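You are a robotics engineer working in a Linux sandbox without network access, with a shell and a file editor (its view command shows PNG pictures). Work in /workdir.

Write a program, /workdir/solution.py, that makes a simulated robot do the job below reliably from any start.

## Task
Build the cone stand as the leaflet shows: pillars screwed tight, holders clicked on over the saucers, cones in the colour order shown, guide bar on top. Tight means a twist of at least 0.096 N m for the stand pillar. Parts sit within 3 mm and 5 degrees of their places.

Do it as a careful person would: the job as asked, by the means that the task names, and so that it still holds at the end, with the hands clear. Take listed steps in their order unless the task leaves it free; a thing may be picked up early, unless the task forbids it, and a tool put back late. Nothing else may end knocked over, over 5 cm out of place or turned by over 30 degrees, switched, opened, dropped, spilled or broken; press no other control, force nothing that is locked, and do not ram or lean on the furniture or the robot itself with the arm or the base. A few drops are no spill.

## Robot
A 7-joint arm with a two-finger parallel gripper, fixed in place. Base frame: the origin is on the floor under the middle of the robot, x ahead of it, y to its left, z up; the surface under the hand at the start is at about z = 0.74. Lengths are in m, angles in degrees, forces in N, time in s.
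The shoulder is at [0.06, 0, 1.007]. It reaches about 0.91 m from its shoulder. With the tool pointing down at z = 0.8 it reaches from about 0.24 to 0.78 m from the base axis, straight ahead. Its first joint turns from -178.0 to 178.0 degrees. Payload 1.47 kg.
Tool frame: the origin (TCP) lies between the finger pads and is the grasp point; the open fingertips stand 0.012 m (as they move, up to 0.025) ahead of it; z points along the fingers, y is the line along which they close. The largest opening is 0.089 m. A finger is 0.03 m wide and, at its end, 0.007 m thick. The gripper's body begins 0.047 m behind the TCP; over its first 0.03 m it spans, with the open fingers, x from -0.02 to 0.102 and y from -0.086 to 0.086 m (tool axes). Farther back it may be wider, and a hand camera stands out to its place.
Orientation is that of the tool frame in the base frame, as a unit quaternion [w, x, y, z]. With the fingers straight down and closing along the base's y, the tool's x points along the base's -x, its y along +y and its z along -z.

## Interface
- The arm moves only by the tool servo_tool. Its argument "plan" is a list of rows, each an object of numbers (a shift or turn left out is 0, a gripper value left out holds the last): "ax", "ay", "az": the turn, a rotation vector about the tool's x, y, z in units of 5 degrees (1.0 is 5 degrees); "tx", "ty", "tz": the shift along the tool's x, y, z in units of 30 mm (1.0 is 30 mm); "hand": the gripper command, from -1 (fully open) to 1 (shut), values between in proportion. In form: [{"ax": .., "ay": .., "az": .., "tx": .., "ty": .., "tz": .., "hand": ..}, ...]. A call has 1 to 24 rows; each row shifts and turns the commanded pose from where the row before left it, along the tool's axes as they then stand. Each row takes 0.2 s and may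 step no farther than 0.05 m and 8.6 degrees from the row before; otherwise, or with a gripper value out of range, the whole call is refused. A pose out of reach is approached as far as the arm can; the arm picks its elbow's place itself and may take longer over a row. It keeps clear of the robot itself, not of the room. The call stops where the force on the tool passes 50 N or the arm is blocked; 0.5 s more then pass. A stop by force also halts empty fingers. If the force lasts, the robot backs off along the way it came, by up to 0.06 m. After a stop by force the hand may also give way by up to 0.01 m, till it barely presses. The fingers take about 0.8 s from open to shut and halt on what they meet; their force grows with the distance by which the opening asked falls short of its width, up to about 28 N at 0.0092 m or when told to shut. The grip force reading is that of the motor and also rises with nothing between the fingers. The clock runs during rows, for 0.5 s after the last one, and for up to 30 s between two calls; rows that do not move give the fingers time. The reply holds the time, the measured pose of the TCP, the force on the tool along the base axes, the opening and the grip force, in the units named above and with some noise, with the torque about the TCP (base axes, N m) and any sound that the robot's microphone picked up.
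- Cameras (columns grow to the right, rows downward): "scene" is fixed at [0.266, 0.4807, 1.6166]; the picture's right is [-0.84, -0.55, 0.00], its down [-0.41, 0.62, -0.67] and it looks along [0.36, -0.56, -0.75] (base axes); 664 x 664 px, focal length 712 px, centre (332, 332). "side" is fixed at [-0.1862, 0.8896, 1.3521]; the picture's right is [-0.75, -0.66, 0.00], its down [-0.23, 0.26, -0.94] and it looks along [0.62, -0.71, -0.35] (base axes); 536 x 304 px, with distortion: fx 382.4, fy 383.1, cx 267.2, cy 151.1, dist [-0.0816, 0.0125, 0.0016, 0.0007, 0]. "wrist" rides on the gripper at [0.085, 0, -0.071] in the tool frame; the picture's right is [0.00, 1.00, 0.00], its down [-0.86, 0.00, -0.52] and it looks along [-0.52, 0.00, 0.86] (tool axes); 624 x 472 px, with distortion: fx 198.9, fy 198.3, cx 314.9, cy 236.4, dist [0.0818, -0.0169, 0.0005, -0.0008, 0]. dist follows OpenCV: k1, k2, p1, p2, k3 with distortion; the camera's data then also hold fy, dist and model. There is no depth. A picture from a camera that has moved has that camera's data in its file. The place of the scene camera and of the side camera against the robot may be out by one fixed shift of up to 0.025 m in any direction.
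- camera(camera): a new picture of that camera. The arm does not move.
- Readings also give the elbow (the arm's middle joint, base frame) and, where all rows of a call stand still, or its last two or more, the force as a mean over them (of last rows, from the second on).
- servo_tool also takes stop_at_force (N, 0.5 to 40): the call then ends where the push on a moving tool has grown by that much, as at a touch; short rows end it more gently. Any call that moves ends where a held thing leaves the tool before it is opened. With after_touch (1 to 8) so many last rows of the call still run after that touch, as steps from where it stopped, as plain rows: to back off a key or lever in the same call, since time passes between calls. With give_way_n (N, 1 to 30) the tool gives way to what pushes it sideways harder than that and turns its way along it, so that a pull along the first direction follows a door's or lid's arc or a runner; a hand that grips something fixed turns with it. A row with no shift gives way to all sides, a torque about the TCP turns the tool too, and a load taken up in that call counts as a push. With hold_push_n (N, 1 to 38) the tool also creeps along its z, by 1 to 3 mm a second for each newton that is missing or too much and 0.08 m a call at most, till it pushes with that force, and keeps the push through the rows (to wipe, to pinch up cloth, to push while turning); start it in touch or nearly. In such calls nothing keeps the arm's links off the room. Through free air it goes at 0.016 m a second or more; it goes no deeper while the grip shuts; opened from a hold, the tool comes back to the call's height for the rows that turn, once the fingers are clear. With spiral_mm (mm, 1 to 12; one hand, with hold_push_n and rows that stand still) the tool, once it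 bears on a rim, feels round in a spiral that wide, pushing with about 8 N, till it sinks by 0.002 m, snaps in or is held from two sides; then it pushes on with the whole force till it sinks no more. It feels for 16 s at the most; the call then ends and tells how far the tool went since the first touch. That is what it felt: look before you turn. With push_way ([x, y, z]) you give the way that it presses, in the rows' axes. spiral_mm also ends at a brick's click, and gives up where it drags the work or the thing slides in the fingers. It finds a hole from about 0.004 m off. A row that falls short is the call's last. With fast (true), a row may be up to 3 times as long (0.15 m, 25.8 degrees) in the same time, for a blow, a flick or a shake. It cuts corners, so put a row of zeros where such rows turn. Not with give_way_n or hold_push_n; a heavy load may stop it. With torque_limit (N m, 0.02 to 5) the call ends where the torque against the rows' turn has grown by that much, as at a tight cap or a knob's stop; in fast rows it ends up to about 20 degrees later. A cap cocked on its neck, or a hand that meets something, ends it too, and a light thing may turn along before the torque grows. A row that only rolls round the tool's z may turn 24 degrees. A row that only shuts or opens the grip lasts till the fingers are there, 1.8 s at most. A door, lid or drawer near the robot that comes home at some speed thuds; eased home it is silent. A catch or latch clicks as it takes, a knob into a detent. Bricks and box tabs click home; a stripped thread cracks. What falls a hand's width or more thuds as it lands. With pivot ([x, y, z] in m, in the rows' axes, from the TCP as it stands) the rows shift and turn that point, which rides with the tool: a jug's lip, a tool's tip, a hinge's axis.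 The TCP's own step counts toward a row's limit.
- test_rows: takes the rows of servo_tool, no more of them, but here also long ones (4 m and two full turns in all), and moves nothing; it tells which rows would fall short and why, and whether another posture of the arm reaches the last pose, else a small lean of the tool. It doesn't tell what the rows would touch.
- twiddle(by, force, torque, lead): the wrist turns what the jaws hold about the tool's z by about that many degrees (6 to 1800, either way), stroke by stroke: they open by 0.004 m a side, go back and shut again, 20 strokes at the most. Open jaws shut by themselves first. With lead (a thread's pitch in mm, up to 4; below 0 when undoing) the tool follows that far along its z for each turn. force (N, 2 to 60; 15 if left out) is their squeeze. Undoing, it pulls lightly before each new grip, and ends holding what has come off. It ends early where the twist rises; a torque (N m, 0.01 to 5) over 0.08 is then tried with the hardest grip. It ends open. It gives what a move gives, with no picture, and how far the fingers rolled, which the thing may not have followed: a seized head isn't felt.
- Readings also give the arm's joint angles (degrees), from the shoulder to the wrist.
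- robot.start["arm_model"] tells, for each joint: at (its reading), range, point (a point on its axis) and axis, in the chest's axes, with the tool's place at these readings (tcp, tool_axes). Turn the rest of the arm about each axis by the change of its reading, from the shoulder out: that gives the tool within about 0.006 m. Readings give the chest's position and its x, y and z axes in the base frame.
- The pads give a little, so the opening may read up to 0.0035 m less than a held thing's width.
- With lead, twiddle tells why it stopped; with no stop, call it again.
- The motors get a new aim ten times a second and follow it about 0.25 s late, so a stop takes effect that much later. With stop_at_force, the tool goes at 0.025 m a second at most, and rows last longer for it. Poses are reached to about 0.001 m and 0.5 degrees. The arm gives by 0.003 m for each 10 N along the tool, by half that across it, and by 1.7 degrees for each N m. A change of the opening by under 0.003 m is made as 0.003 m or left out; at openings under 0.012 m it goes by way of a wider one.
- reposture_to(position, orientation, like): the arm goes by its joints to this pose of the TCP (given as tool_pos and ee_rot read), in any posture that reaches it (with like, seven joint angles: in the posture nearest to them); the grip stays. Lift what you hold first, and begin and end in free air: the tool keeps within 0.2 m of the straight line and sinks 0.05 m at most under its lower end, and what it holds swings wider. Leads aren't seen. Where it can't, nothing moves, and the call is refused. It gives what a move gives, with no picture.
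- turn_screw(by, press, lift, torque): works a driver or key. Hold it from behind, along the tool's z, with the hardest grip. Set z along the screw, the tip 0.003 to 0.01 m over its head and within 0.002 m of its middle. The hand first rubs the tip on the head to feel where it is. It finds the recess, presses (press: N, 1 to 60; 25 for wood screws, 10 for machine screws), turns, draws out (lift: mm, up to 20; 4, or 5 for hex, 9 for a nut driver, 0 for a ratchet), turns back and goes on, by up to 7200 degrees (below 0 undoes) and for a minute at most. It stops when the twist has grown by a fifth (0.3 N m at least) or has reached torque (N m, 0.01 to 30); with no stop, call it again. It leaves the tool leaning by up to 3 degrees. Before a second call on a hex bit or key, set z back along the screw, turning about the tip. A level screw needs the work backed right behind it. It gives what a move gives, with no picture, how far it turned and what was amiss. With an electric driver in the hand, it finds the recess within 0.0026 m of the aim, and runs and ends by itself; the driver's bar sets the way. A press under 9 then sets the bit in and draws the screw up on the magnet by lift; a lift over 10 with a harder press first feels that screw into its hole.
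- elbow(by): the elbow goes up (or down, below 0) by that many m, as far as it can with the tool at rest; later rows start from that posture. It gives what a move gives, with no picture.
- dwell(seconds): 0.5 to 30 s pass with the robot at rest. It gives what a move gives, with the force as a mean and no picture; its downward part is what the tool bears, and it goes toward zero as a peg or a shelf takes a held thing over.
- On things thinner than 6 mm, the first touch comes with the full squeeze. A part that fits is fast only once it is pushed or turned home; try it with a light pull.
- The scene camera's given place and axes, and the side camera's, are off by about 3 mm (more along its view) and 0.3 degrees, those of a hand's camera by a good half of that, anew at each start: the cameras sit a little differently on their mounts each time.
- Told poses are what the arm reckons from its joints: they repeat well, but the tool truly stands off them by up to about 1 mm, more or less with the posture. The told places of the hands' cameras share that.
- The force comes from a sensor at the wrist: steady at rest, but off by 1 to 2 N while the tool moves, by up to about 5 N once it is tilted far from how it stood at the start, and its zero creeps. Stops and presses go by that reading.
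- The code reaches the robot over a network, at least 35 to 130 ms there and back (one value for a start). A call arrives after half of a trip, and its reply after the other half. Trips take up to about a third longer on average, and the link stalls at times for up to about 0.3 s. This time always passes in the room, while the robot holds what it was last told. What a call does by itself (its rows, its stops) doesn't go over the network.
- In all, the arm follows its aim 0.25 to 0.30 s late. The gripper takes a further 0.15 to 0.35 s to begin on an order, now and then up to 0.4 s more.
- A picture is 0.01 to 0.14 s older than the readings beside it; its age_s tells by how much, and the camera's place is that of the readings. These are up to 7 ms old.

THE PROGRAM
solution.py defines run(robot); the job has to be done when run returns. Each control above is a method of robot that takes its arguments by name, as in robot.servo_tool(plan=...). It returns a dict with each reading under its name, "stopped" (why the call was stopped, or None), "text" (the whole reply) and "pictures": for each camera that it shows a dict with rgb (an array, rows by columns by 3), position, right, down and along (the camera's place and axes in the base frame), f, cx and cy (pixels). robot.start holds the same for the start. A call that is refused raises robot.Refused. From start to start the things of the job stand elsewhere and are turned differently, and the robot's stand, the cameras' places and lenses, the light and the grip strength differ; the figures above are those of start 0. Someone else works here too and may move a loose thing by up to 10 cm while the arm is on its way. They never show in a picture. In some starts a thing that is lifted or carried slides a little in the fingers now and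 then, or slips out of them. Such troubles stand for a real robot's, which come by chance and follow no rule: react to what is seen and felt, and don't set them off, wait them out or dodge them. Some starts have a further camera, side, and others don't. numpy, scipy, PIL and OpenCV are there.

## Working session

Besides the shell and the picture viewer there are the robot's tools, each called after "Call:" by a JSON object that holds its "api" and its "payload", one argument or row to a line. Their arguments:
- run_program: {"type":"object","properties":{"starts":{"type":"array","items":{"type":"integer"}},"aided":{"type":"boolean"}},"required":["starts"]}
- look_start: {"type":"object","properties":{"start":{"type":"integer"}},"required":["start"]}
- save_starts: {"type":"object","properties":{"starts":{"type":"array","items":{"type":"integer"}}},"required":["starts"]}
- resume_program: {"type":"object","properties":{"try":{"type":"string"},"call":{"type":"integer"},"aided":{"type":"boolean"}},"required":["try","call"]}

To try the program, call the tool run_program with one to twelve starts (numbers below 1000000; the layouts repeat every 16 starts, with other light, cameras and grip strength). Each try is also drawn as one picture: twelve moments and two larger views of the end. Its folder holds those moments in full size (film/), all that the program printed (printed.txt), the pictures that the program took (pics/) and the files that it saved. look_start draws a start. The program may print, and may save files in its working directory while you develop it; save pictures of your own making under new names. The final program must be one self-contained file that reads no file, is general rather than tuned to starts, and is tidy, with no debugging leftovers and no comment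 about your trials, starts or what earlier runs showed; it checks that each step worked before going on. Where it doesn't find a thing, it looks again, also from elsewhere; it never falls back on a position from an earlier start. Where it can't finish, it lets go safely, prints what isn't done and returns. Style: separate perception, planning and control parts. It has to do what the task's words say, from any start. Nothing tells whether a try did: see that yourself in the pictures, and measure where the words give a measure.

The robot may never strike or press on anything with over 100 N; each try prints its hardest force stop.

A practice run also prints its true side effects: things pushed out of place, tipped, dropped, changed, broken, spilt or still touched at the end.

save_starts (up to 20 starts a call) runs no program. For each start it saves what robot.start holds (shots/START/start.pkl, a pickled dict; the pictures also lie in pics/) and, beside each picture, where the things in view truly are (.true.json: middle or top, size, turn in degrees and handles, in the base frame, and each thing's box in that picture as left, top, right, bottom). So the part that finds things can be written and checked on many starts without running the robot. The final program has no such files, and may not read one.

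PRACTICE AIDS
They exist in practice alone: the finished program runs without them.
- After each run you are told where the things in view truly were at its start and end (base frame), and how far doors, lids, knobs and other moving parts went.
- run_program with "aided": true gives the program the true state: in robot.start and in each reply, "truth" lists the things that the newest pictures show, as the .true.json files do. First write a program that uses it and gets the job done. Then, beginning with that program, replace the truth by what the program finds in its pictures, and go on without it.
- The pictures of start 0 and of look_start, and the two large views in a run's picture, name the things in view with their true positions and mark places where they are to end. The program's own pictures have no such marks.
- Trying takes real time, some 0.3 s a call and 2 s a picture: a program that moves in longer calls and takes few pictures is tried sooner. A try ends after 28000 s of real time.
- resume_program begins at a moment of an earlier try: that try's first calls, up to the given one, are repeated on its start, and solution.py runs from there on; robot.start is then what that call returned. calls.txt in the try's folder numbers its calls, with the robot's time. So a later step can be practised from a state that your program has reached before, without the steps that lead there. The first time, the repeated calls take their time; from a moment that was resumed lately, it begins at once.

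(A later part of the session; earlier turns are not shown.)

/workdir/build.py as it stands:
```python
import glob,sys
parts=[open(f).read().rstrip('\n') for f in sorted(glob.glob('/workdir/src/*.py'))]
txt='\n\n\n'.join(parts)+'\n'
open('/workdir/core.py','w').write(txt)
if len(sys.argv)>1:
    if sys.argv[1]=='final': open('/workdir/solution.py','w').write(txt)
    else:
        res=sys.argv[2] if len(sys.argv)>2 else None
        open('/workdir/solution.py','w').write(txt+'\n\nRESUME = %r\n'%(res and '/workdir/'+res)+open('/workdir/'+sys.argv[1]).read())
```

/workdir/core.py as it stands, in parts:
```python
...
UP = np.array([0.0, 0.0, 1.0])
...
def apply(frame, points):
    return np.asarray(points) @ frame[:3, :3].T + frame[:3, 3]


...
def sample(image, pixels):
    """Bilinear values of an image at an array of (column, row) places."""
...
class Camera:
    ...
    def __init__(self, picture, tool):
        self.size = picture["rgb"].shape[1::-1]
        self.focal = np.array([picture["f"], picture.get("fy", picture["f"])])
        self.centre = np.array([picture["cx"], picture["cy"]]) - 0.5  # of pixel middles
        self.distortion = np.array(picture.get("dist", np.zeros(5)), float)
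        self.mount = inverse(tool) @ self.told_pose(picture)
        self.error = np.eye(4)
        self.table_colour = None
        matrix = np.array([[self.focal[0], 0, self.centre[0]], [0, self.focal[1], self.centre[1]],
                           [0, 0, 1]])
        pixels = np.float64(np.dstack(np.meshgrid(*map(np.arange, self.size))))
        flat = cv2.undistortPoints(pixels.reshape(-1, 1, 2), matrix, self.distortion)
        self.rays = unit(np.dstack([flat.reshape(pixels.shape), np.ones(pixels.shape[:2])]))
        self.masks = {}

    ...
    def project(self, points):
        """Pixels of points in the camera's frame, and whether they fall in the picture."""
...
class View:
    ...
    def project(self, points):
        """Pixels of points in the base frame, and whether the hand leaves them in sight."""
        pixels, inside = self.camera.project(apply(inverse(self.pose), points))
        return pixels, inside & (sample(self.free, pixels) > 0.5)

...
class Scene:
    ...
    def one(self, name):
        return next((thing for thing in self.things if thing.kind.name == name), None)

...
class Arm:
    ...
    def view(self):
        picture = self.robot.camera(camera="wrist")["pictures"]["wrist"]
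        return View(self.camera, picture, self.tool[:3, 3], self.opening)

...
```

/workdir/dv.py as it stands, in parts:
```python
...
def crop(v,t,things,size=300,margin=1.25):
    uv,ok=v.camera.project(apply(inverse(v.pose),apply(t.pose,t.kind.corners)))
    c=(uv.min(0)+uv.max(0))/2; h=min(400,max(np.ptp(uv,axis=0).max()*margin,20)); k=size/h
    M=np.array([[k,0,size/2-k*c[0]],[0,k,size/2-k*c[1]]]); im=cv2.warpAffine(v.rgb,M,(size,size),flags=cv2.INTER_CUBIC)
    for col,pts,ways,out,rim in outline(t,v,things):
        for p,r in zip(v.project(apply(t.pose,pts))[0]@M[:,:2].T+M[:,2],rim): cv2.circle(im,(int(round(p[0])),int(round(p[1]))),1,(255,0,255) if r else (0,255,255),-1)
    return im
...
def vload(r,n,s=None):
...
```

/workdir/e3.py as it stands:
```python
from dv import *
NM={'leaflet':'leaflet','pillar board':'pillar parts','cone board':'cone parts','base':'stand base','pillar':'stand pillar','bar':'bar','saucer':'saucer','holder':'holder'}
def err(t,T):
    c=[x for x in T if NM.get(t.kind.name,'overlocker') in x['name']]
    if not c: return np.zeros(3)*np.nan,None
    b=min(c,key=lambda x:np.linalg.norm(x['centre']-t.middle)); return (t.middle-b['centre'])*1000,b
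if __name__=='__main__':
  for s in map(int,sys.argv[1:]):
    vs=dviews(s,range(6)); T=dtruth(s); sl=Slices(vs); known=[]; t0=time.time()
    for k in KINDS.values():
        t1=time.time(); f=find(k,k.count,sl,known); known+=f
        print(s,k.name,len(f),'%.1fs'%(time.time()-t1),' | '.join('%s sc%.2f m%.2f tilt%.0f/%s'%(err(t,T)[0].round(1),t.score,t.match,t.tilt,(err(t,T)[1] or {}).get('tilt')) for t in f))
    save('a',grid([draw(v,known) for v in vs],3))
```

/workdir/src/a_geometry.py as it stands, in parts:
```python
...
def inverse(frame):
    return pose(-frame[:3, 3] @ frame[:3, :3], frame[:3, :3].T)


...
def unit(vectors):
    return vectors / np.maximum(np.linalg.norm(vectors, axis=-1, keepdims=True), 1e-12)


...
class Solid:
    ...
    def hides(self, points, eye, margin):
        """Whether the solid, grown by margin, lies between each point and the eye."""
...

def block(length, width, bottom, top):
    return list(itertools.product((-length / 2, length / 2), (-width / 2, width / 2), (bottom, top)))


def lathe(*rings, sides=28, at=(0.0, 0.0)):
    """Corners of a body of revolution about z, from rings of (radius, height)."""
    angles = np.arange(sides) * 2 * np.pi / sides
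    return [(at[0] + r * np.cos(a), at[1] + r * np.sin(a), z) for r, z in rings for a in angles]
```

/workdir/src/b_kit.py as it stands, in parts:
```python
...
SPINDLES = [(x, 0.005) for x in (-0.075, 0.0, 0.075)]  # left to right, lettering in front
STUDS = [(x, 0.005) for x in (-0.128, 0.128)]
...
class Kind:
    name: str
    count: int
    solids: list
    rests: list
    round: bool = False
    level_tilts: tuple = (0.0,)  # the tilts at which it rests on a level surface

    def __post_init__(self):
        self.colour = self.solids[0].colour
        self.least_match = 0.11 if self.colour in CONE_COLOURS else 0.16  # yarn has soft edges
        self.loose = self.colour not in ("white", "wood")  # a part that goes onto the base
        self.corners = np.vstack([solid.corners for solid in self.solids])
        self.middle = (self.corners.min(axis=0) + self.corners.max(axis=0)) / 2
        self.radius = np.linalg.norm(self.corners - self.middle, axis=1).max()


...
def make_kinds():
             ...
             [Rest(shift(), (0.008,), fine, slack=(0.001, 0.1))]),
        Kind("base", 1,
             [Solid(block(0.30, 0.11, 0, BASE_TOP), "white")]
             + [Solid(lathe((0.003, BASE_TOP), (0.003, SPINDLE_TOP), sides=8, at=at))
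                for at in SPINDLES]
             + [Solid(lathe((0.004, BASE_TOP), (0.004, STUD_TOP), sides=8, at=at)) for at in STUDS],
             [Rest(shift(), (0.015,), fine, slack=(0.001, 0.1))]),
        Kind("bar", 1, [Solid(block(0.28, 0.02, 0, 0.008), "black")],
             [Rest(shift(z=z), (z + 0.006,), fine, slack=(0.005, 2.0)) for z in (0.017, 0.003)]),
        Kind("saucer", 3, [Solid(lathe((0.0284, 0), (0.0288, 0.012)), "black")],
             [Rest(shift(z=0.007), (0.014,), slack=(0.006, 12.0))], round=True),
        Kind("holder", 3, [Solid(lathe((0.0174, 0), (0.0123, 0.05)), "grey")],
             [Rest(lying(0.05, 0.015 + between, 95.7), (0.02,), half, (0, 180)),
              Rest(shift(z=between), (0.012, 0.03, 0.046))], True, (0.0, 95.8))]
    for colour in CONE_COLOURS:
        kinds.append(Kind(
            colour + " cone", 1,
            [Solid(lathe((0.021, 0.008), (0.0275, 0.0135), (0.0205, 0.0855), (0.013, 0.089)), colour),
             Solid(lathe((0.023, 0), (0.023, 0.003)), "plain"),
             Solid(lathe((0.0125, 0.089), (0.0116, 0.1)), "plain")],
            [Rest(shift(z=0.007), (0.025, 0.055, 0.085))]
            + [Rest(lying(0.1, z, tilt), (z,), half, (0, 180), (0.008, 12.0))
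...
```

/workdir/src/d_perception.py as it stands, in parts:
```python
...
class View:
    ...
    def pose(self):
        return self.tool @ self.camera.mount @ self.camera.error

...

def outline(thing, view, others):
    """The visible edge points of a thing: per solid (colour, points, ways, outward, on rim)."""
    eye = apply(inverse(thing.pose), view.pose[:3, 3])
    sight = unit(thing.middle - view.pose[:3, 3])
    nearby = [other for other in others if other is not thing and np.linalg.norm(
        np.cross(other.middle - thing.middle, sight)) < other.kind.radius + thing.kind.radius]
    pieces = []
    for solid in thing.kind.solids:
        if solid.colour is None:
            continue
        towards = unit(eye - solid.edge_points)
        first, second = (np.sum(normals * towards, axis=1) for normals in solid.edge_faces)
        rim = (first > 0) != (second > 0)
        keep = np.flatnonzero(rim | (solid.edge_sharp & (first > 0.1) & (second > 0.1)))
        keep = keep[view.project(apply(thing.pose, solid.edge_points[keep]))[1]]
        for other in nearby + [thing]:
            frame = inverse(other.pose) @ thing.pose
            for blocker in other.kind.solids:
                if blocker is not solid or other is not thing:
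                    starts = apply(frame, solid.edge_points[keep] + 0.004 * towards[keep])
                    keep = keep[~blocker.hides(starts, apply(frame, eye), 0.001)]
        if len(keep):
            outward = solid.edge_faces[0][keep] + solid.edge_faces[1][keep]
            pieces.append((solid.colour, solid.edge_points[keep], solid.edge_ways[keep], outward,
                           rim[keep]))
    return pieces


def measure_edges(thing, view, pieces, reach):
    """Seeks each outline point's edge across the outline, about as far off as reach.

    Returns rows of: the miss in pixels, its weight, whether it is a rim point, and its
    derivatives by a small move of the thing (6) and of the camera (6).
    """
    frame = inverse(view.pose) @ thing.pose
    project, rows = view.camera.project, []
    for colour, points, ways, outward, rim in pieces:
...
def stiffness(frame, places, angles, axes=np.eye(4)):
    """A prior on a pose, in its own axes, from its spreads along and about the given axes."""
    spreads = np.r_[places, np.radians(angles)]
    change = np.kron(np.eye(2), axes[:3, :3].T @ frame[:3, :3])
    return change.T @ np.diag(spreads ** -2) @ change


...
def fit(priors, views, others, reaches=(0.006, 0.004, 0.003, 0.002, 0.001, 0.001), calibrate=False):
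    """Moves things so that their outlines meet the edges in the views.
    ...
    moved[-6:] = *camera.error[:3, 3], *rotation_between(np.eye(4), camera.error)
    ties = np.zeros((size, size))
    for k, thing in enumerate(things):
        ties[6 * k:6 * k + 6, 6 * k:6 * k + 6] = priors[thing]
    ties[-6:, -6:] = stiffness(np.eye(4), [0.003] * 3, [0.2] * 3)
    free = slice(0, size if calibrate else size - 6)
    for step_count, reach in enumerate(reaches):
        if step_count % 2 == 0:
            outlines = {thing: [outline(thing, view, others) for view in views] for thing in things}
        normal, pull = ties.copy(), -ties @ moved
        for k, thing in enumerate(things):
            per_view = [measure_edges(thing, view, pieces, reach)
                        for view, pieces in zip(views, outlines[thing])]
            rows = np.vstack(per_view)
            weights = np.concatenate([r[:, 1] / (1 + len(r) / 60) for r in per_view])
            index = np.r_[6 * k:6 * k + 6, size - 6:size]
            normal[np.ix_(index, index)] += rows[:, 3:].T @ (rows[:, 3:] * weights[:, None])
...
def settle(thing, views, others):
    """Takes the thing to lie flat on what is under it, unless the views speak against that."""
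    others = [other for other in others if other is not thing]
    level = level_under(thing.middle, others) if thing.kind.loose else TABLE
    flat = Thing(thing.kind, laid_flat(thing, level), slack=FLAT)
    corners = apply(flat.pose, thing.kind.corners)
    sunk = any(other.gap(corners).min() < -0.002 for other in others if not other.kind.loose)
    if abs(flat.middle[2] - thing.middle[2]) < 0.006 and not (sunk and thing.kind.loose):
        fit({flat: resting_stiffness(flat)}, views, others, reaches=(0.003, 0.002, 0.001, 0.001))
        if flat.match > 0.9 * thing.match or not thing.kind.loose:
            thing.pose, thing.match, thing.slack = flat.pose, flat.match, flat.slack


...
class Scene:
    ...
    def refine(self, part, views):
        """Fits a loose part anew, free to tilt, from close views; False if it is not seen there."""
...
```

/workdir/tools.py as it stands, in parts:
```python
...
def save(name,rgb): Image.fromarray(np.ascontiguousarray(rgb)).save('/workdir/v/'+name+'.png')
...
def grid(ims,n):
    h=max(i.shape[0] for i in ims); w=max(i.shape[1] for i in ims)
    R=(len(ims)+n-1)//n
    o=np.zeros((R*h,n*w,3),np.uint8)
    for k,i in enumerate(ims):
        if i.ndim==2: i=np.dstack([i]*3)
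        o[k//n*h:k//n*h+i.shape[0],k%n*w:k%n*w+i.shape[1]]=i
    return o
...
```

```bash
cd /workdir; cat > lg.sh <<'E'
#!/bin/bash
# compact log view
cut -c1-${W:-230} $1/log.txt | grep -v "servo_tool {} " | grep -v CHECKPOINT | sed -E "s/ +/ /g; s/servo_tool \{'stop_at_force': ([0-9.]+)\}/guard\1/; s/stopped in row [0-9]+: //; s/'//g; s/ True / /"
E
chmod +x lg.sh; ./lg.sh runs/019_start0 | head -150
```

```text
 62 0.0 PICK pillar [ 0.717 -0.384 0.839] mount cost 1.6 lean 20->20 w 0.017
 67 217.9 v1 refine pillar m0.35 err [0.2 0.2 0. ] tilt 0/0
 72 222.0 v2 refine pillar m0.34 err [-0.1 0.1 0. ] tilt 0/0
 75 227.3 guard4.0 [0.7168, -0.3842, 0.8942] F [-0.2, -0.4, -0.1] w 0.0371 el 4 J7 -43 
 75 227.3 lowered, left 0.2 mm, xy off [-0.1 0.7]
 79 231.0 v3 held pillar m0.38 err [-0.7 -0. -0.1] tilt 1/0 <- [-0.8 0.1 0. ] tilt 0/0
 81 233.5 v4 held pillar m0.44 err [-0.9 0.4 0. ] tilt 0/0 <- [-0.6 0.4 -0. ] tilt 0/0
 81 233.5 v4 track base m0.61 err [-0.4 -0.6 -0.3] tilt 0/0 yaw -0.1
 86 237.5 v5 held pillar m0.32 err [-0.3 -0.4 0.1] tilt 0/0 <- [-0.5 -0.3 0.2] tilt 0/0
 86 237.5 v5 track base m0.61 err [-0.2 -0.6 -0.3] tilt 0/0 yaw -0.1
 91 243.0 guard4.0 [0.6376, -0.2283, 0.9062] F [-0.4, -0.5, 0.3] w 0.0172 el -24 J7 -7 TOUCH
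 91 243.0 lowered, left 8.0 mm, xy off [-0.3 0.2]
 96 249.7 v6 track base m0.47 err [ 0. 0.6 -0.3] tilt 0/0 yaw 0.1
 99 256.4 guard4.0 [0.6384, -0.2276, 0.9047] F [-0.1, -0.4, 0.1] w 0.0394 el -27 J7 -5 
 99 256.4 lowered, left -0.5 mm, xy off [0.5 0.6]
 100 319.9 twiddle {by: 1800, force: 15, torque: 0.13, lead: 1.25} [0.6369, -0.2285, 0.9006] F [-0.1, -0.4, -0.3] w 0.0265 el -71 J7 165 fingers rolled: 1080.0 | strokes: 7
 101 354.5 twiddle {by: 1800, force: 15, torque: 0.13, lead: 1.25} [0.6373, -0.228, 0.899] F [-0.2, -0.1, 0.0] w 0.0265 el -46 J7 102 fingers rolled: 300.0 | strokes: 4 | stopped: the twist at the wrist rose to the t
 103 356.4 v7 track base m0.41 err [-0.2 -0.9 -0.4] tilt 0/0 yaw -0.0
 103 356.4 PICK saucer [0.712 0.151 0.755] mount cost 1.8 lean 7->7 w 0.058
 108 369.6 v8 refine saucer m0.40 err [0.2 0.4 0. ] tilt 0/0
 112 373.2 v9 refine saucer m0.32 err [0.1 0.4 0.1] tilt 0/0
 113 376.8 guard4.0 [0.7138, 0.151, 0.7762] F [-0.3, -0.4, 0.2] w 0.078 el 6 J7 1 
 113 376.8 lowered, left -0.0 mm, xy off [-0.1 0.1]
 117 381.2 v10 held False saucer m0.15 err [ 0.2 -0. 0.1] tilt 0/0 <- [ 0.2 -0. 0.1] tilt 0/0
 120 388.6 v11 held saucer m0.47 err [-0.1 -0.4 0.7] tilt 0/0 <- [-0.3 -0.2 -0.2] tilt 0/0
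 120 388.6 v11 track base m0.44 err [ 0.2 -1.1 -0.4] tilt 0/0 yaw 0.1
 125 392.6 v12 held saucer m0.35 err [0.4 0.2 0.8] tilt 0/0 <- [0.4 0.2 0.7] tilt 0/0
 125 392.6 v12 track base m0.38 err [ 0.4 -1.2 -0.4] tilt 0/0 yaw 0.1
 130 401.5 guard4.0 [0.6599, -0.0277, 0.7834] F [-0.1, -0.4, 0.8] w 0.0581 el -8 J7 40 TOUCH
 130 401.5 lowered, left 4.3 mm, xy off [-0.3 0.6]
 134 405.5 v13 track base m0.37 err [ 0.5 -1.2 -0.4] tilt 0/0 yaw 0.1
 134 405.5 PICK saucer [0.619 0.17 0.755] mount cost 1.3 lean 0->0 w 0.058
 139 416.2 v14 refine saucer m0.35 err [0.3 0.3 0. ] tilt 0/0
 144 420.6 v15 refine saucer m0.27 err [0.1 0.2 0.1] tilt 0/0
 149 429.2 guard4.0 [0.619, 0.1705, 0.7754] F [-0.3, -0.3, -0.1] w 0.0776 el 23 J7 -25 
 149 429.2 lowered, left -0.9 mm, xy off [-0.1 0.3]
 153 433.3 v16 held False saucer m0.11 err [-0.3 -0.2 0.1] tilt 0/0 <- [-0.3 -0.2 0.1] tilt 0/0
 156 441.2 v17 held False saucer m0.15 err [0.1 0.7 0.3] tilt 0/1 <- [0.1 0.7 0.3] tilt 0/1
 156 441.2 v17 track base m0.57 err [ 0.1 0. -0.5] tilt 0/0 yaw -0.1
 158 442.7 v18 held False saucer m0.14 err [ 0.1 -0.2 0.4] tilt 0/1 <- [ 0.1 -0.2 0.4] tilt 0/1
 158 442.7 v18 track base m0.62 err [ 0.1 -0. -0.7] tilt 0/0 yaw -0.0
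 159 448.2 guard4.0 [0.6516, -0.1007, 0.7828] F [-0.6, -0.6, 0.5] w 0.0577 el -16 J7 38 TOUCH
 159 448.2 lowered, left 3.9 mm, xy off [0.4 0.1]
 163 452.2 v19 track base m0.62 err [-0.1 -0.1 -0.8] tilt 0/0 yaw -0.0
 163 452.2 PICK saucer [0.469 0.174 0.753] mount cost 1.8 lean 11->7 w 0.058
 167 459.3 v20 refine saucer m0.30 err [ 1.3 0.3 -8. ] tilt 0/17
 169 461.3 v21 refine saucer m0.24 err [ 0.8 0.3 -8. ] tilt 0/17
 170 464.9 guard4.0 [0.4704, 0.1741, 0.7682] F [-0.4, -0.2, 0.1] w 0.0776 el 14 J7 24 
 170 464.9 lowered, left 1.1 mm, xy off [-0.1 -0.1]
 174 469.2 v22 held False saucer m0.14 err [ 0.7 0.3 -8.3] tilt 0/17 <- [ 0.7 0.3 -8.3] tilt 0/17
 177 477.5 v23 held False saucer m0.14 err [-0.1 0.9 -8.4] tilt 0/17 <- [-0.1 0.9 -8.4] tilt 0/17
 177 477.5 v23 track base m0.53 err [-0.2 -0.2 -0.8] tilt 0/0 yaw -0.2
 182 481.6 v24 held False saucer m0.14 err [ 0.3 -0.2 -7.9] tilt 0/17 <- [ 0.3 -0.2 -7.9] tilt 0/17
 182 481.6 v24 track base m0.44 err [-0. -0.2 -0.8] tilt 0/0 yaw -0.1
 187 490.3 guard4.0 [0.6457, -0.173, 0.7877] F [-0.5, -0.6, -0.2] w 0.0581 el -14 J7 -51 TOUCH
 187 490.3 lowered, left 3.1 mm, xy off [0.4 0.5]
 191 494.5 v25 track base m0.32 err [ 0.8 0.3 -0.8] tilt 0/0 yaw -0.1
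 191 494.5 PICK holder [ 0.489 -0.346 0.764] stand cost 4.2 lean 34->62 w 0.031
 196 505.7 v26 refine holder m0.26 err [ 0.6 -0.9 -0.2] tilt 96/96
 201 510.1 v27 refine holder m0.27 err [ 0.6 -1.1 -0.2] tilt 96/96
 206 517.1 guard4.0 [0.4846, -0.3338, 0.7811] F [0.0, -0.7, -0.1] w 0.0507 el -30 J7 -68 
 206 517.1 lowered, left 0.3 mm, xy off [ 0.3 -0.1]
 210 520.9 v28 held holder m0.22 err [ 1.6 -4.2 -0.8] tilt 98/96 <- [ 0.1 -0.5 -0.3] tilt 96/96
 213 531.9 v29 held holder m0.17 err [-0.6 -1.8 -6.2] tilt 0/2 <- [-0.4 -1.5 -5.1] tilt 0/2
 218 537.9 guard3.0 [0.3457, -0.2993, 0.7752] F [0.4, 0.4, 0.1] w 0.0308 el -133 J7 155 TOUCH
 218 537.9 lowered, left 2.5 mm, xy off [-0.1 -0.1]
 221 541.9 PICK holder [ 0.335 -0.317 0.765] mount cost 0.8 lean 7->7 w 0.029
 225 549.4 v30 refine holder m0.23 err [-0.7 0.1 0. ] tilt 0/0
 230 553.9 v31 refine holder m0.20 err [-0.8 0.1 -0. ] tilt 0/0
 235 561.1 guard4.0 [0.3311, -0.3126, 0.7904] F [-0.6, -0.7, -0.2] w 0.0488 el -34 J7 -12 
 235 561.1 lowered, left 0.3 mm, xy off [-0.8 0.5]
 239 565.5 v32 held holder m0.27 err [-0.9 0.9 -2.2] tilt 1/0 <- [-0.1 -0.1 0.2] tilt 0/0
 242 573.7 v33 held holder m0.24 err [-1.6 -1.4 -4.4] tilt 3/1 <- [-0.9 -0.7 -3. ] tilt 0/1
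 242 573.7 v33 track base m0.56 err [ 0.1 -0.5 -0.8] tilt 0/0 yaw -0.1
 247 577.6 v34 held holder m0.22 err [-2.9 -2.7 -4.3] tilt 0/4 <- [-2.1 -2. -3.3] tilt 0/4
 247 577.6 v34 track base m0.59 err [-0. -0.5 -0.8] tilt 0/0 yaw -0.1
 252 583.9 guard4.0 [0.6581, -0.0272, 0.849] F [-0.3, -0.4, 0.1] w 0.0293 el -55 J7 -55 TOUCH
 252 583.9 lowered, left 37.1 mm, xy off [-0.3 -0.3]
 263 599.6 guard4.0 [0.6601, -0.026, 0.8632] F [-0.2, 0.0, 1.4] w 0.0 el -35 J7 -114 TOUCH
 263 599.6 lowered, left 29.7 mm, xy off [1.2 0.4]
 264 602.7 servo_tool {hold_push_n: 38.0, give_way_n: 1.0} [0.6585, -0.0262, 0.8344] F [-3.1, -0.1, 35.2] w 0.0 el -34 J7 -115 heard: snap
 265 604.9 servo_tool {hold_push_n: 1.0, give_way_n: 1.0} [0.6546, -0.0261, 0.8347] F [-0.1, -1.0, 2.3] w 0.0 el -33 J7 -115 
 267 606.8 v35 track base m0.57 err [ 0.1 -0.7 -0.8] tilt 0/0 yaw -0.1
 267 606.8 PICK holder [ 0.554 -0.372 0.764] stand cost 3.6 lean 54->42 w 0.031
 272 617.6 v36 refine holder m0.26 err [-0. -0.1 -0.2] tilt 96/96
 277 622.0 v37 refine holder m0.24 err [-0.2 0.1 -0.2] tilt 96/96
 282 629.1 guard4.0 [0.5495, -0.3816, 0.7779] F [-0.6, -0.7, -0.1] w 0.0507 el 67 J7 -134 
 282 629.1 lowered, left 0.6 mm, xy off [-0.4 -0.7]
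 286 632.9 v38 held False holder m0.15 err [-0.5 -0.7 -0.9] tilt 96/96 <- [-0.5 -0.7 -0.9] tilt 96/96
 289 639.4 v39 held holder m0.18 err [-1.2 -0.9 0.2] tilt 2/0 <- [-0.4 -0.4 0.8] tilt 0/0
 294 645.1 guard3.0 [0.3506, -0.3083, 0.7734] F [-0.1, -0.3, -0.3] w 0.0316 el -195 J7 -58 TOUCH
 294 645.1 lowered, left 8.2 mm, xy off [0.8 0.2]
 297 649.1 PICK holder [ 0.336 -0.317 0.765] mount cost 0.2 lean 0->0 w 0.029
 301 656.3 v40 refine holder m0.22 err [-0.6 -0.4 0. ] tilt 0/0
 306 660.7 v41 refine holder m0.20 err [-0.3 -0.4 -0. ] tilt 0/0
 311 667.9 guard4.0 [0.3371, -0.3164, 0.7901] F [0.1, -0.6, -0.6] w 0.0495 el -94 J7 -23 
 311 667.9 lowered, left -0.6 mm, xy off [0.4 0. ]
 315 671.8 v42 held holder m0.25 err [-1.8 2. -2.4] tilt 4/0 <- [-0.1 0.2 0.2] tilt 0/0
 317 677.3 v43 held holder m0.32 err [-3.2 1.1 -3.1] tilt 0/4 <- [-2.2 0.7 -2.2] tilt 0/4
 317 677.3 v43 track base m0.29 err [-0.1 -0.3 -0.8] tilt 0/0 yaw -0.1
 320 679.6 v44 held holder m0.30 err [-3.6 1.5 -3.9] tilt 0/5 <- [-3.3 1.4 -3.8] tilt 0/5
 320 679.6 v44 track base m0.35 err [-0.5 -0.3 -1. ] tilt 0/0 yaw -0.0
 325 685.7 guard4.0 [0.6556, -0.103, 0.8478] F [0.1, -0.8, 0.3] w 0.0293 el -102 J7 -10 TOUCH
 325 685.7 lowered, left 38.2 mm, xy off [-0.7 0.1]
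 336 698.9 guard4.0 [0.6502, -0.1015, 0.8632] F [0.0, -0.5, 1.1] w 0.0 el -104 J7 -16 TOUCH
 336 698.9 lowered, left 30.0 mm, xy off [-0.2 -0.7]
 337 701.9 servo_tool {hold_push_n: 38.0, give_way_n: 1.0} [0.6508, -0.1017, 0.8344] F [-4.5, 2.2, 36.9] w 0.0 el -105 J7 -17 heard: snap
 338 704.2 servo_tool {hold_push_n: 1.0, give_way_n: 1.0} [0.6458, -0.1, 0.8346] F [0.3, -0.7, 2.5] w 0.0 el -105 J7 -16 
 340 706.1 v45 track base m0.38 err [ 0.2 -0.5 -1. ] tilt 0/0 yaw -0.1
 340 706.1 PICK holder [ 0.538 -0.239 0.755] stand cost 4.9 lean 34->62 w 0.031
 345 717.7 v46 refine holder m0.26 err [ 0.1 -0.2 -0.2] tilt 96/96
 348 720.4 v47 refine holder m0.24 err [ 0. -0. -0.1] tilt 96/96
 349 724.1 guard4.0 [0.5286, -0.2292, 0.7723] F [0.3, -0.3, 0.0] w 0.0511 el -97 J7 -124 
 349 724.1 lowered, left 0.5 mm, xy off [0.3 0.5]
 353 727.8 v48 held holder m0.24 err [ 3.8 -2.8 -0.1] tilt 98/96 <- [0.6 0.2 0.4] tilt 96/96
 356 735.2 v49 held False holder m0.12 err [ 0.3 0.8 -4. ] tilt 0/2 <- [ 0.3 0.8 -4. ] tilt 0/2
 361 741.3 guard3.0 [0.4582, -0.1183, 0.7762] F [-0.2, -1.3, 0.0] w 0.0308 el 272 J7 -119 TOUCH
 361 741.3 lowered, left 3.8 mm, xy off [0.7 0.6]
 364 745.6 PICK holder [ 0.468 -0.101 0.765] mount cost 0.8 lean 7->7 w 0.029
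 368 752.6 v50 refine holder m0.19 err [ 0.1 0.7 -0. ] tilt 0/0
 373 757.0 v51 refine False holder m0.19 err [ 0.1 0.7 -0. ] tilt 0/0
 373 757.0 TROUBLE the holder is not where it was
Traceback (most recent call last):
 File "solution.py", line 1611, in run
 try: B.build()
 ~~~~~~~^^
 File "solution.py", line 1538, in build
 self.advance(seats)
 ~~~~~~~~~~~~^^^^^^^
 File "solution.py", line 1575, in g
 r = f(s, *a, **k)
 File "solution.py", line 1528, in advance
 self.pick(move)
 ~~~~~~~~~^^^^^^
 File "solution.py", line 1575, in g
 r = f(s, *a, **k)
 File "solution.py", line 1406, in pick
 raise Trouble(f"the {part.kind.name} is not where it was")
<run_path>.Trouble: the holder is not where it was
 373 757.0 END real 572 s cpu 15
```

```bash
cd /workdir; cat > e20.py <<'E'
from dv import *
r=sys.argv[1].split(':'); ims=[]
for n in map(int,sys.argv[2:]):
    v,sc,d=vload(int(r[0]),n,r[1] if len(r)>1 else None)
    t=sc.held or min([t for t in sc.things if t.kind.loose],key=lambda t:np.linalg.norm(t.middle-v.tool[:3,3]+UP*.05))
    ims.append(crop(v,t,sc.things,380,1.7))
save('a',grid(ims,4))
E
python e20.py 19 20 21 22 16 11 27 28 29 31 32 33 42 43 51 48 49
```

```text
(no output)
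```

View /workdir/v/a.png

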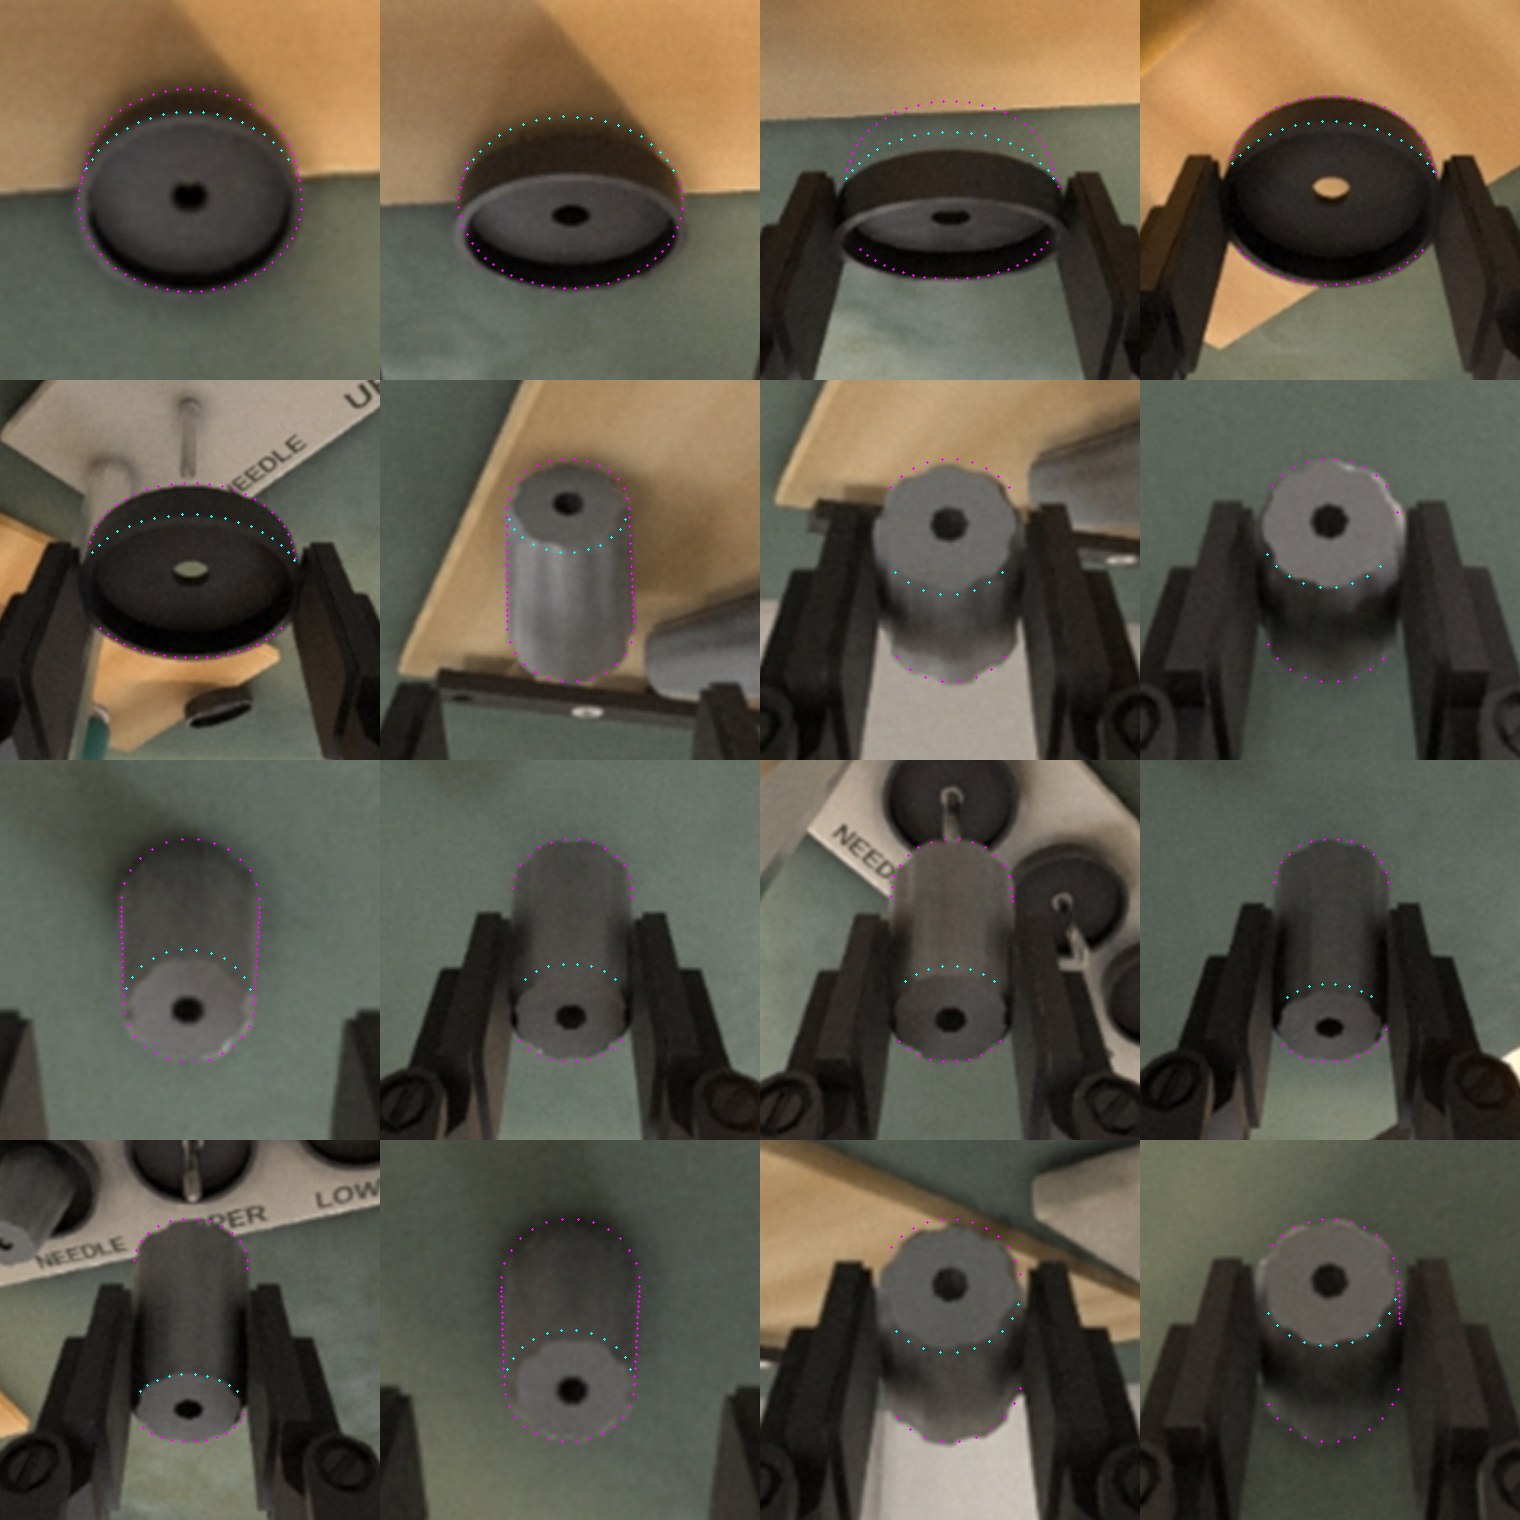

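```bash
cd /workdir; cat > e21.py <<'E'
from dv import *
import e3
def scan(items,rs,zs):
    tot=np.zeros((len(zs),len(rs))); a=np.arange(0,360,6); c=np.c_[np.cos(np.radians(a)),np.sin(np.radians(a))]
    for v,P in items:
        for i,z in enumerate(zs):
            def ring(r):
                p=np.concatenate([r[:,None,None]*c,np.full((len(r),len(a),1),z)],-1); px,ok=v.project(apply(P,p)); return np.log(sample(v.contrast[...,2],px)+8),ok
            (x,ok),(y,_)=ring(rs-.0004),ring(rs+.0004); tot[i]+=(np.sqrt(np.abs(x-y))*ok).sum(1)/np.maximum(ok.sum(1),30)
    return tot
def items(r,ns,name):
    out=[]
    for n in ns:
        v,sc,d=vload(r,n); t=sc.held or min([t for t in sc.things if t.kind.name==name],key=lambda t:np.linalg.norm(t.middle-v.tool[:3,3]+UP*.05))
        out.append((v,t.pose))
    return out
def peaks(T,rs,zs,n=6):
    P=np.argwhere(T==ndimage.maximum_filter(T,5)); P=sorted(P,key=lambda p:-T[tuple(p)])[:n]
    print([(round(rs[j]*1000,1),round(zs[i]*1000,1),round(T[i,j],2)) for i,j in P])
rs=np.arange(.002,.031,.0002); zs=np.arange(-.002,.015,.0004)
T=scan(items(19,[9,10,11,15,16,17],'saucer'),rs,zs); peaks(T,rs,zs,8); ims=[cv2.resize(np.uint8(255*T/T.max())[::-1],None,fx=6,fy=6)]
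rs=np.arange(.001,.02,.0002); zs=np.arange(.044,.056,.0004)
T=scan(items(19,[27,31,32,37,41,42,47,51,28,38,48],'holder'),rs,zs); peaks(T,rs,zs); ims.append(cv2.resize(np.uint8(255*T/T.max())[::-1],None,fx=6,fy=6))
zs=np.arange(-.006,.006,.0004)
T=scan(items(19,[27,31,32,37,41,42,47,51,28,38,48],'holder'),rs,zs); peaks(T,rs,zs); ims.append(cv2.resize(np.uint8(255*T/T.max())[::-1],None,fx=6,fy=6))
save('a',grid(ims,1))
E
python e21.py | sed 's/np.float64//g'
```

```text
[((4.2), (2.8), (3.21)), ((28.8), (2.0), (3.16)), ((26.2), (12.0), (3.13)), ((27.8), (10.8), (3.02)), ((5.0), (4.4), (2.98)), ((30.8), (8.4), (2.63)), ((28.8), (12.4), (2.6)), ((30.0), (4.4), (2.58))]
[((2.6), (50.4), (6.62)), ((11.0), (50.0), (3.05)), ((13.0), (47.6), (2.37)), ((6.8), (44.0), (2.1)), ((16.8), (44.0), (1.84)), ((18.2), (44.4), (1.77))]
[((17.2), (-0.4), (2.37)), ((14.6), (5.6), (1.74)), ((13.4), (-1.2), (1.55)), ((4.8), (-2.8), (1.3)), ((4.4), (-1.2), (1.3)), ((6.8), (-0.4), (1.27))]
```

```bash
cd /workdir; cat > e22.py <<'E'
from dv import *
ims=[]
for s,n in ((0,5),(3,3),(7,3),(8,2),(13,4),(6,5)):
    pass
v,sc,d=vload(19,26); t=sc.one('bar')
for n in (1,2,26,27,36,37):
    v,sc,d=vload(19,n); t=sc.one('bar')
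    X,Y=np.meshgrid(np.arange(-.15,.15,.0002),np.arange(.016,-.016,-.0002)); P=apply(t.pose,np.dstack([X,Y,X*0+.008])); px,ok=v.project(P)
    im=sample(v.rgb,px)*ok[...,None]; im=np.uint8(np.clip(im*1.5,0,255))
    for x in range(-14,15): cv2.circle(im,(int((x*.01+.15)/.0002),80),1,(255,0,0),-1)
    ims.append(im)
save('a',grid(ims,1))
E
python e22.py
```

```text
(no output)
```

View /workdir/v/a.png

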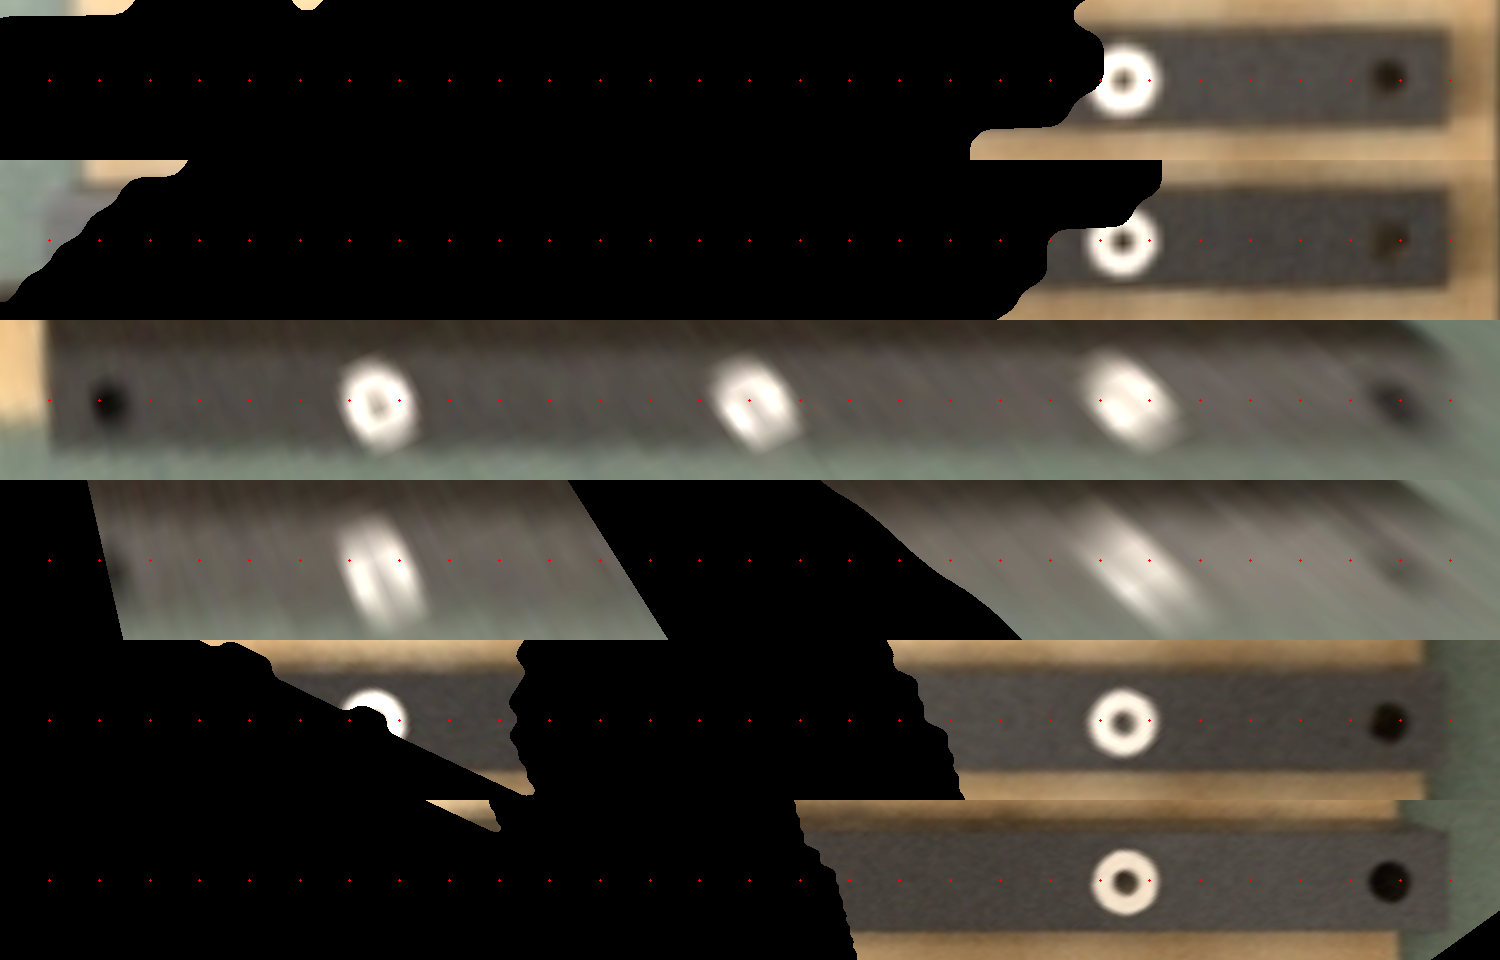

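```bash
cd /workdir; python - <<'E'
p='/workdir/src/a_geometry.py'; s=open(p).read()
s=s.replace('''def block(length''','''class Ring:
    """A circular edge on a part's upper face, such as the mouth of a hole."""

    def __init__(self, radius, height, x=0.0):
        self.outward = np.array(lathe((1, 0), sides=12 if radius < 0.01 else 28))
        self.points = (x, 0, height) + radius * self.outward
        self.ways = np.cross(UP, self.outward)


def block(length''')
open(p,'w').write(s)
p='/workdir/src/b_kit.py'; s=open(p).read()
s=s.replace("""    level_tilts: tuple = (0.0,)  # the tilts at which it rests on a level surface
""","""    level_tilts: tuple = (0.0,)  # the tilts at which it rests on a level surface
    rings: tuple = ()
""")
s=s.replace("""for z in (0.017, 0.003)]),""","""for z in (0.017, 0.003)],
             rings=[Ring(0.0064, 0.0085, x) for x, _ in SPINDLES] + [Ring(0.004, 0.008, x) for x, _ in STUDS]),""")
s=s.replace("""slack=(0.006, 12.0))], round=True),""","""slack=(0.006, 12.0))], True,
             rings=[Ring(0.0042, 0.0026), Ring(0.0263, 0.012)]),""")
s=s.replace("lathe((0.0174, 0), (0.0123, 0.05))","lathe((0.017, 0), (0.0118, 0.05))")
s=s.replace("(0.012, 0.03, 0.046))], True, (0.0, 95.8))]","(0.012, 0.03, 0.046))], True, (0.0, 95.8),\n             [Ring(0.0027, 0.05)])]")
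open(p,'w').write(s)
p='/workdir/src/d_perception.py'; s=open(p).read()
a=s.index("def outline("); b=s.index("def measure_edges")
s=s[:a]+'''def outline(thing, view, others, with_rings=True):
    """The visible edge points of a thing, in pieces of (colour, points, ways, outward, on rim)."""
    eye = apply(inverse(thing.pose), view.pose[:3, 3])
    sight = unit(thing.middle - view.pose[:3, 3])
    nearby = [other for other in others if other is not thing and np.linalg.norm(
        np.cross(other.middle - thing.middle, sight)) < other.kind.radius + thing.kind.radius]
    blockers = [(inverse(other.pose) @ thing.pose, solid) for other in nearby for solid in other.kind.solids]

    def unhidden(points, keep, blockers):
        keep = np.flatnonzero(keep)
        keep = keep[view.project(apply(thing.pose, points[keep]))[1]]
        for frame, blocker in blockers:
            starts = apply(frame, points[keep] + 0.004 * unit(eye - points[keep]))
            keep = keep[~blocker.hides(starts, apply(frame, eye), 0.001)]
        return keep

    pieces = []
    for solid in thing.kind.solids:
        if solid.colour is not None:
            points, faces = solid.edge_points, solid.edge_faces
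            first, second = (np.sum(normals * unit(eye - points), axis=1) for normals in faces)
            rim = (first > 0) != (second > 0)
            own = [(np.eye(4), other) for other in thing.kind.solids if other is not solid]
            keep = unhidden(points, rim | (solid.edge_sharp & (first > 0.1) & (second > 0.1)), blockers + own)
            pieces.append((solid.colour, points[keep], solid.edge_ways[keep], (faces[0] + faces[1])[keep],
                           rim[keep]))
    for ring in thing.kind.rings if with_rings else ():
        towards = eye - ring.points
        keep = unhidden(ring.points, (unit(towards)[:, 2] > 0.35) & (np.linalg.norm(towards, axis=1) < 0.27),
                        blockers)
        pieces.append(("plain", ring.points[keep], ring.ways[keep], ring.outward[keep], keep < 0))
    return [piece for piece in pieces if len(piece[1])]


'''+s[b:]
s=s.replace("outlines = {thing: [outline(thing, view, others) for view in views] for thing in things}","outlines = {thing: [outline(thing, view, others, reach <= 0.003) for view in views]\n                        for thing in things}")
s=s.replace("""    corners = apply(flat.pose, thing.kind.corners)
    sunk""","""    corners = apply(flat.pose, thing.kind.corners) + 0.004 * UP
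    sunk""")
open(p,'w').write(s)
E
cat > e23.py <<'E'
from dv import *
import e3
r=19
def E(t,d): e,b=e3.err(t,d['truth']); return '%s t%.0f/%d m%.2f'%(e.round(1),t.tilt,b['tilt'],t.match)
for ns in ((8,9),(14,15),(20,21),(26,27),(30,31),(36,37),(40,41),(46,47),(50,51)):
    v,sc,d=vload(r,ns[0]); t=min([t for t in sc.things if t.kind.loose],key=lambda t:np.linalg.norm(t.middle-v.tool[:3,3]+UP*.09)); v2,_,d2=vload(r,ns[1])
    o=[t.kind.name,E(t,d)]
    sc.refine(t,[v]); o.append(E(t,d)); sc.refine(t,[v,v2]); o.append(E(t,d2)); print(ns,' | '.join(o))
for n in (10,16,28,32,38,42,48):
    v,sc,d=vload(r,n); P=sc.in_tool; o=[sc.held.kind.name]
    for k in range(3):
        v,_,d=vload(r,n+k) if k<2 or n in(10,16,32,42) else (v,0,d); sc.in_tool=P; sc.held.pose=v.tool@P; o.append(E(sc.held,d).split(' m')[0]); fit({sc.held:stiffness(sc.held.pose,(.003,.0003,.004),(.5,6,.5),v.tool)},[v],sc.things); o[-1]+=' > '+E(sc.held,d)
    print(n,' | '.join(o))
E
python e23.py
```

```text
(8, 9) saucer | [0.4 0.7 0.1] t0/0 m0.00 | [0.1 0.4 0. ] t0/0 m0.40 | [-0.   0.5  0.1] t0/0 m0.32
(14, 15) saucer | [0.3 0.4 0. ] t0/0 m0.00 | [0.3 0.2 0. ] t0/0 m0.35 | [-0.   0.2  0.1] t0/0 m0.28
(20, 21) saucer | [ 1.1  0.1 -0.9] t18/17 m0.00 | [ 0.4 -0.1 -2.8] t19/17 m0.19 | [ 0.4 -0.1 -2.8] t19/17 m0.19
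(26, 27) holder | [ 0.1 -0.5 -0.2] t96/96 m0.00 | [ 0.4 -0.9 -0.6] t96/96 m0.20 | [-0.   0.2  1.2] t97/96 m0.23
(30, 31) holder | [-0.8 -0.1  0. ] t0/0 m0.00 | [-1.1  0.4  0. ] t0/0 m0.23 | [-1.1  0.5  0. ] t0/0 m0.18
(36, 37) holder | [ 0.4  0.6 -0.2] t96/96 m0.00 | [-0.  -0.2 -0.6] t96/96 m0.20 | [-0.4  0.1 -0.6] t96/96 m0.22
(40, 41) holder | [-0.8 -0.9  0. ] t0/0 m0.00 | [-1.  -0.4  0. ] t0/0 m0.19 | [-0.1 -0.7  0.4] t1/0 m0.18
(46, 47) holder | [-0.3 -0.2 -0.1] t96/96 m0.00 | [-1.1  0.9  2.1] t96/96 m0.23 | [-1.   1.   1.7] t96/96 m0.22
(50, 51) holder | [0.2 0.9 0. ] t0/0 m0.00 | [-0.6  0.9 -0. ] t0/0 m0.20 | [-0.6  0.9 -0. ] t0/0 m0.20
10 saucer | [ 0.2 -0.   0.1] t0/0 > [ 0.5 -0.   0.8] t0/0 m0.15 | [-0.3 -0.2 -0.2] t0/0 > [-0.1 -0.4  0.7] t0/0 m0.46 | [ 0.2  0.5 -0.2] t0/0 > [0.3 0.3 0.7] t0/0 m0.35
16 saucer | [-0.3 -0.2  0.1] t0/0 > [2.  2.1 0.3] t8/0 m0.11 | [0.1 0.7 0.3] t0/1 > [ 1.  -0.3 -1.7] t10/1 m0.15 | [ 0.1 -0.2  0.4] t0/1 > [ 0.8 -0.8 -2.1] t11/1 m0.14
28 holder | [ 0.1 -0.5 -0.3] t96/96 > [ 0.6 -1.9 -0.1] t97/96 m0.23 | [ 0.  -0.6 -1.2] t2/2 > [ 0.  -0.6 -2.5] t1/2 m0.17 | [ 0.  -0.6 -1.2] t2/2 > [ 0.  -0.6 -2.5] t1/2 m0.17
32 holder | [-0.1 -0.1  0.2] t0/0 > [-0.8  0.7 -1.7] t2/0 m0.27 | [ 0.2  0.1 -0.6] t1/1 > [-0.2 -0.3 -2.1] t2/1 m0.23 | [-0.1 -0.4  0.4] t4/4 > [-1.1 -1.2 -1.6] t1/4 m0.22
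38 holder | [-0.5 -0.7 -0.9] t96/96 > [-0.3 -0.5 -1.1] t96/96 m0.13 | [-0.4 -0.4  0.8] t0/0 > [-0.7 -0.6  0.4] t1/0 m0.16 | [-0.4 -0.4  0.8] t0/0 > [-0.7 -0.6  0.4] t1/0 m0.16
42 holder | [-0.1  0.2  0.2] t0/0 > [-1.   1.1 -1.1] t3/0 m0.27 | [ 0.3 -0.3  0.2] t4/4 > [-1.2  0.3 -1.2] t1/4 m0.33 | [ 0.2  0.  -0.5] t5/5 > [-1.2  0.5 -1.7] t2/5 m0.29
48 holder | [0.6 0.2 0.4] t96/96 > [ 2.1 -1.2  0.6] t97/96 m0.25 | [-0.3 -0.1  0.2] t2/2 > [-0.3 -0.1 -1.5] t0/2 m0.13 | [-0.3 -0.1  0.2] t2/2 > [-0.3 -0.1 -1.5] t0/2 m0.13
```

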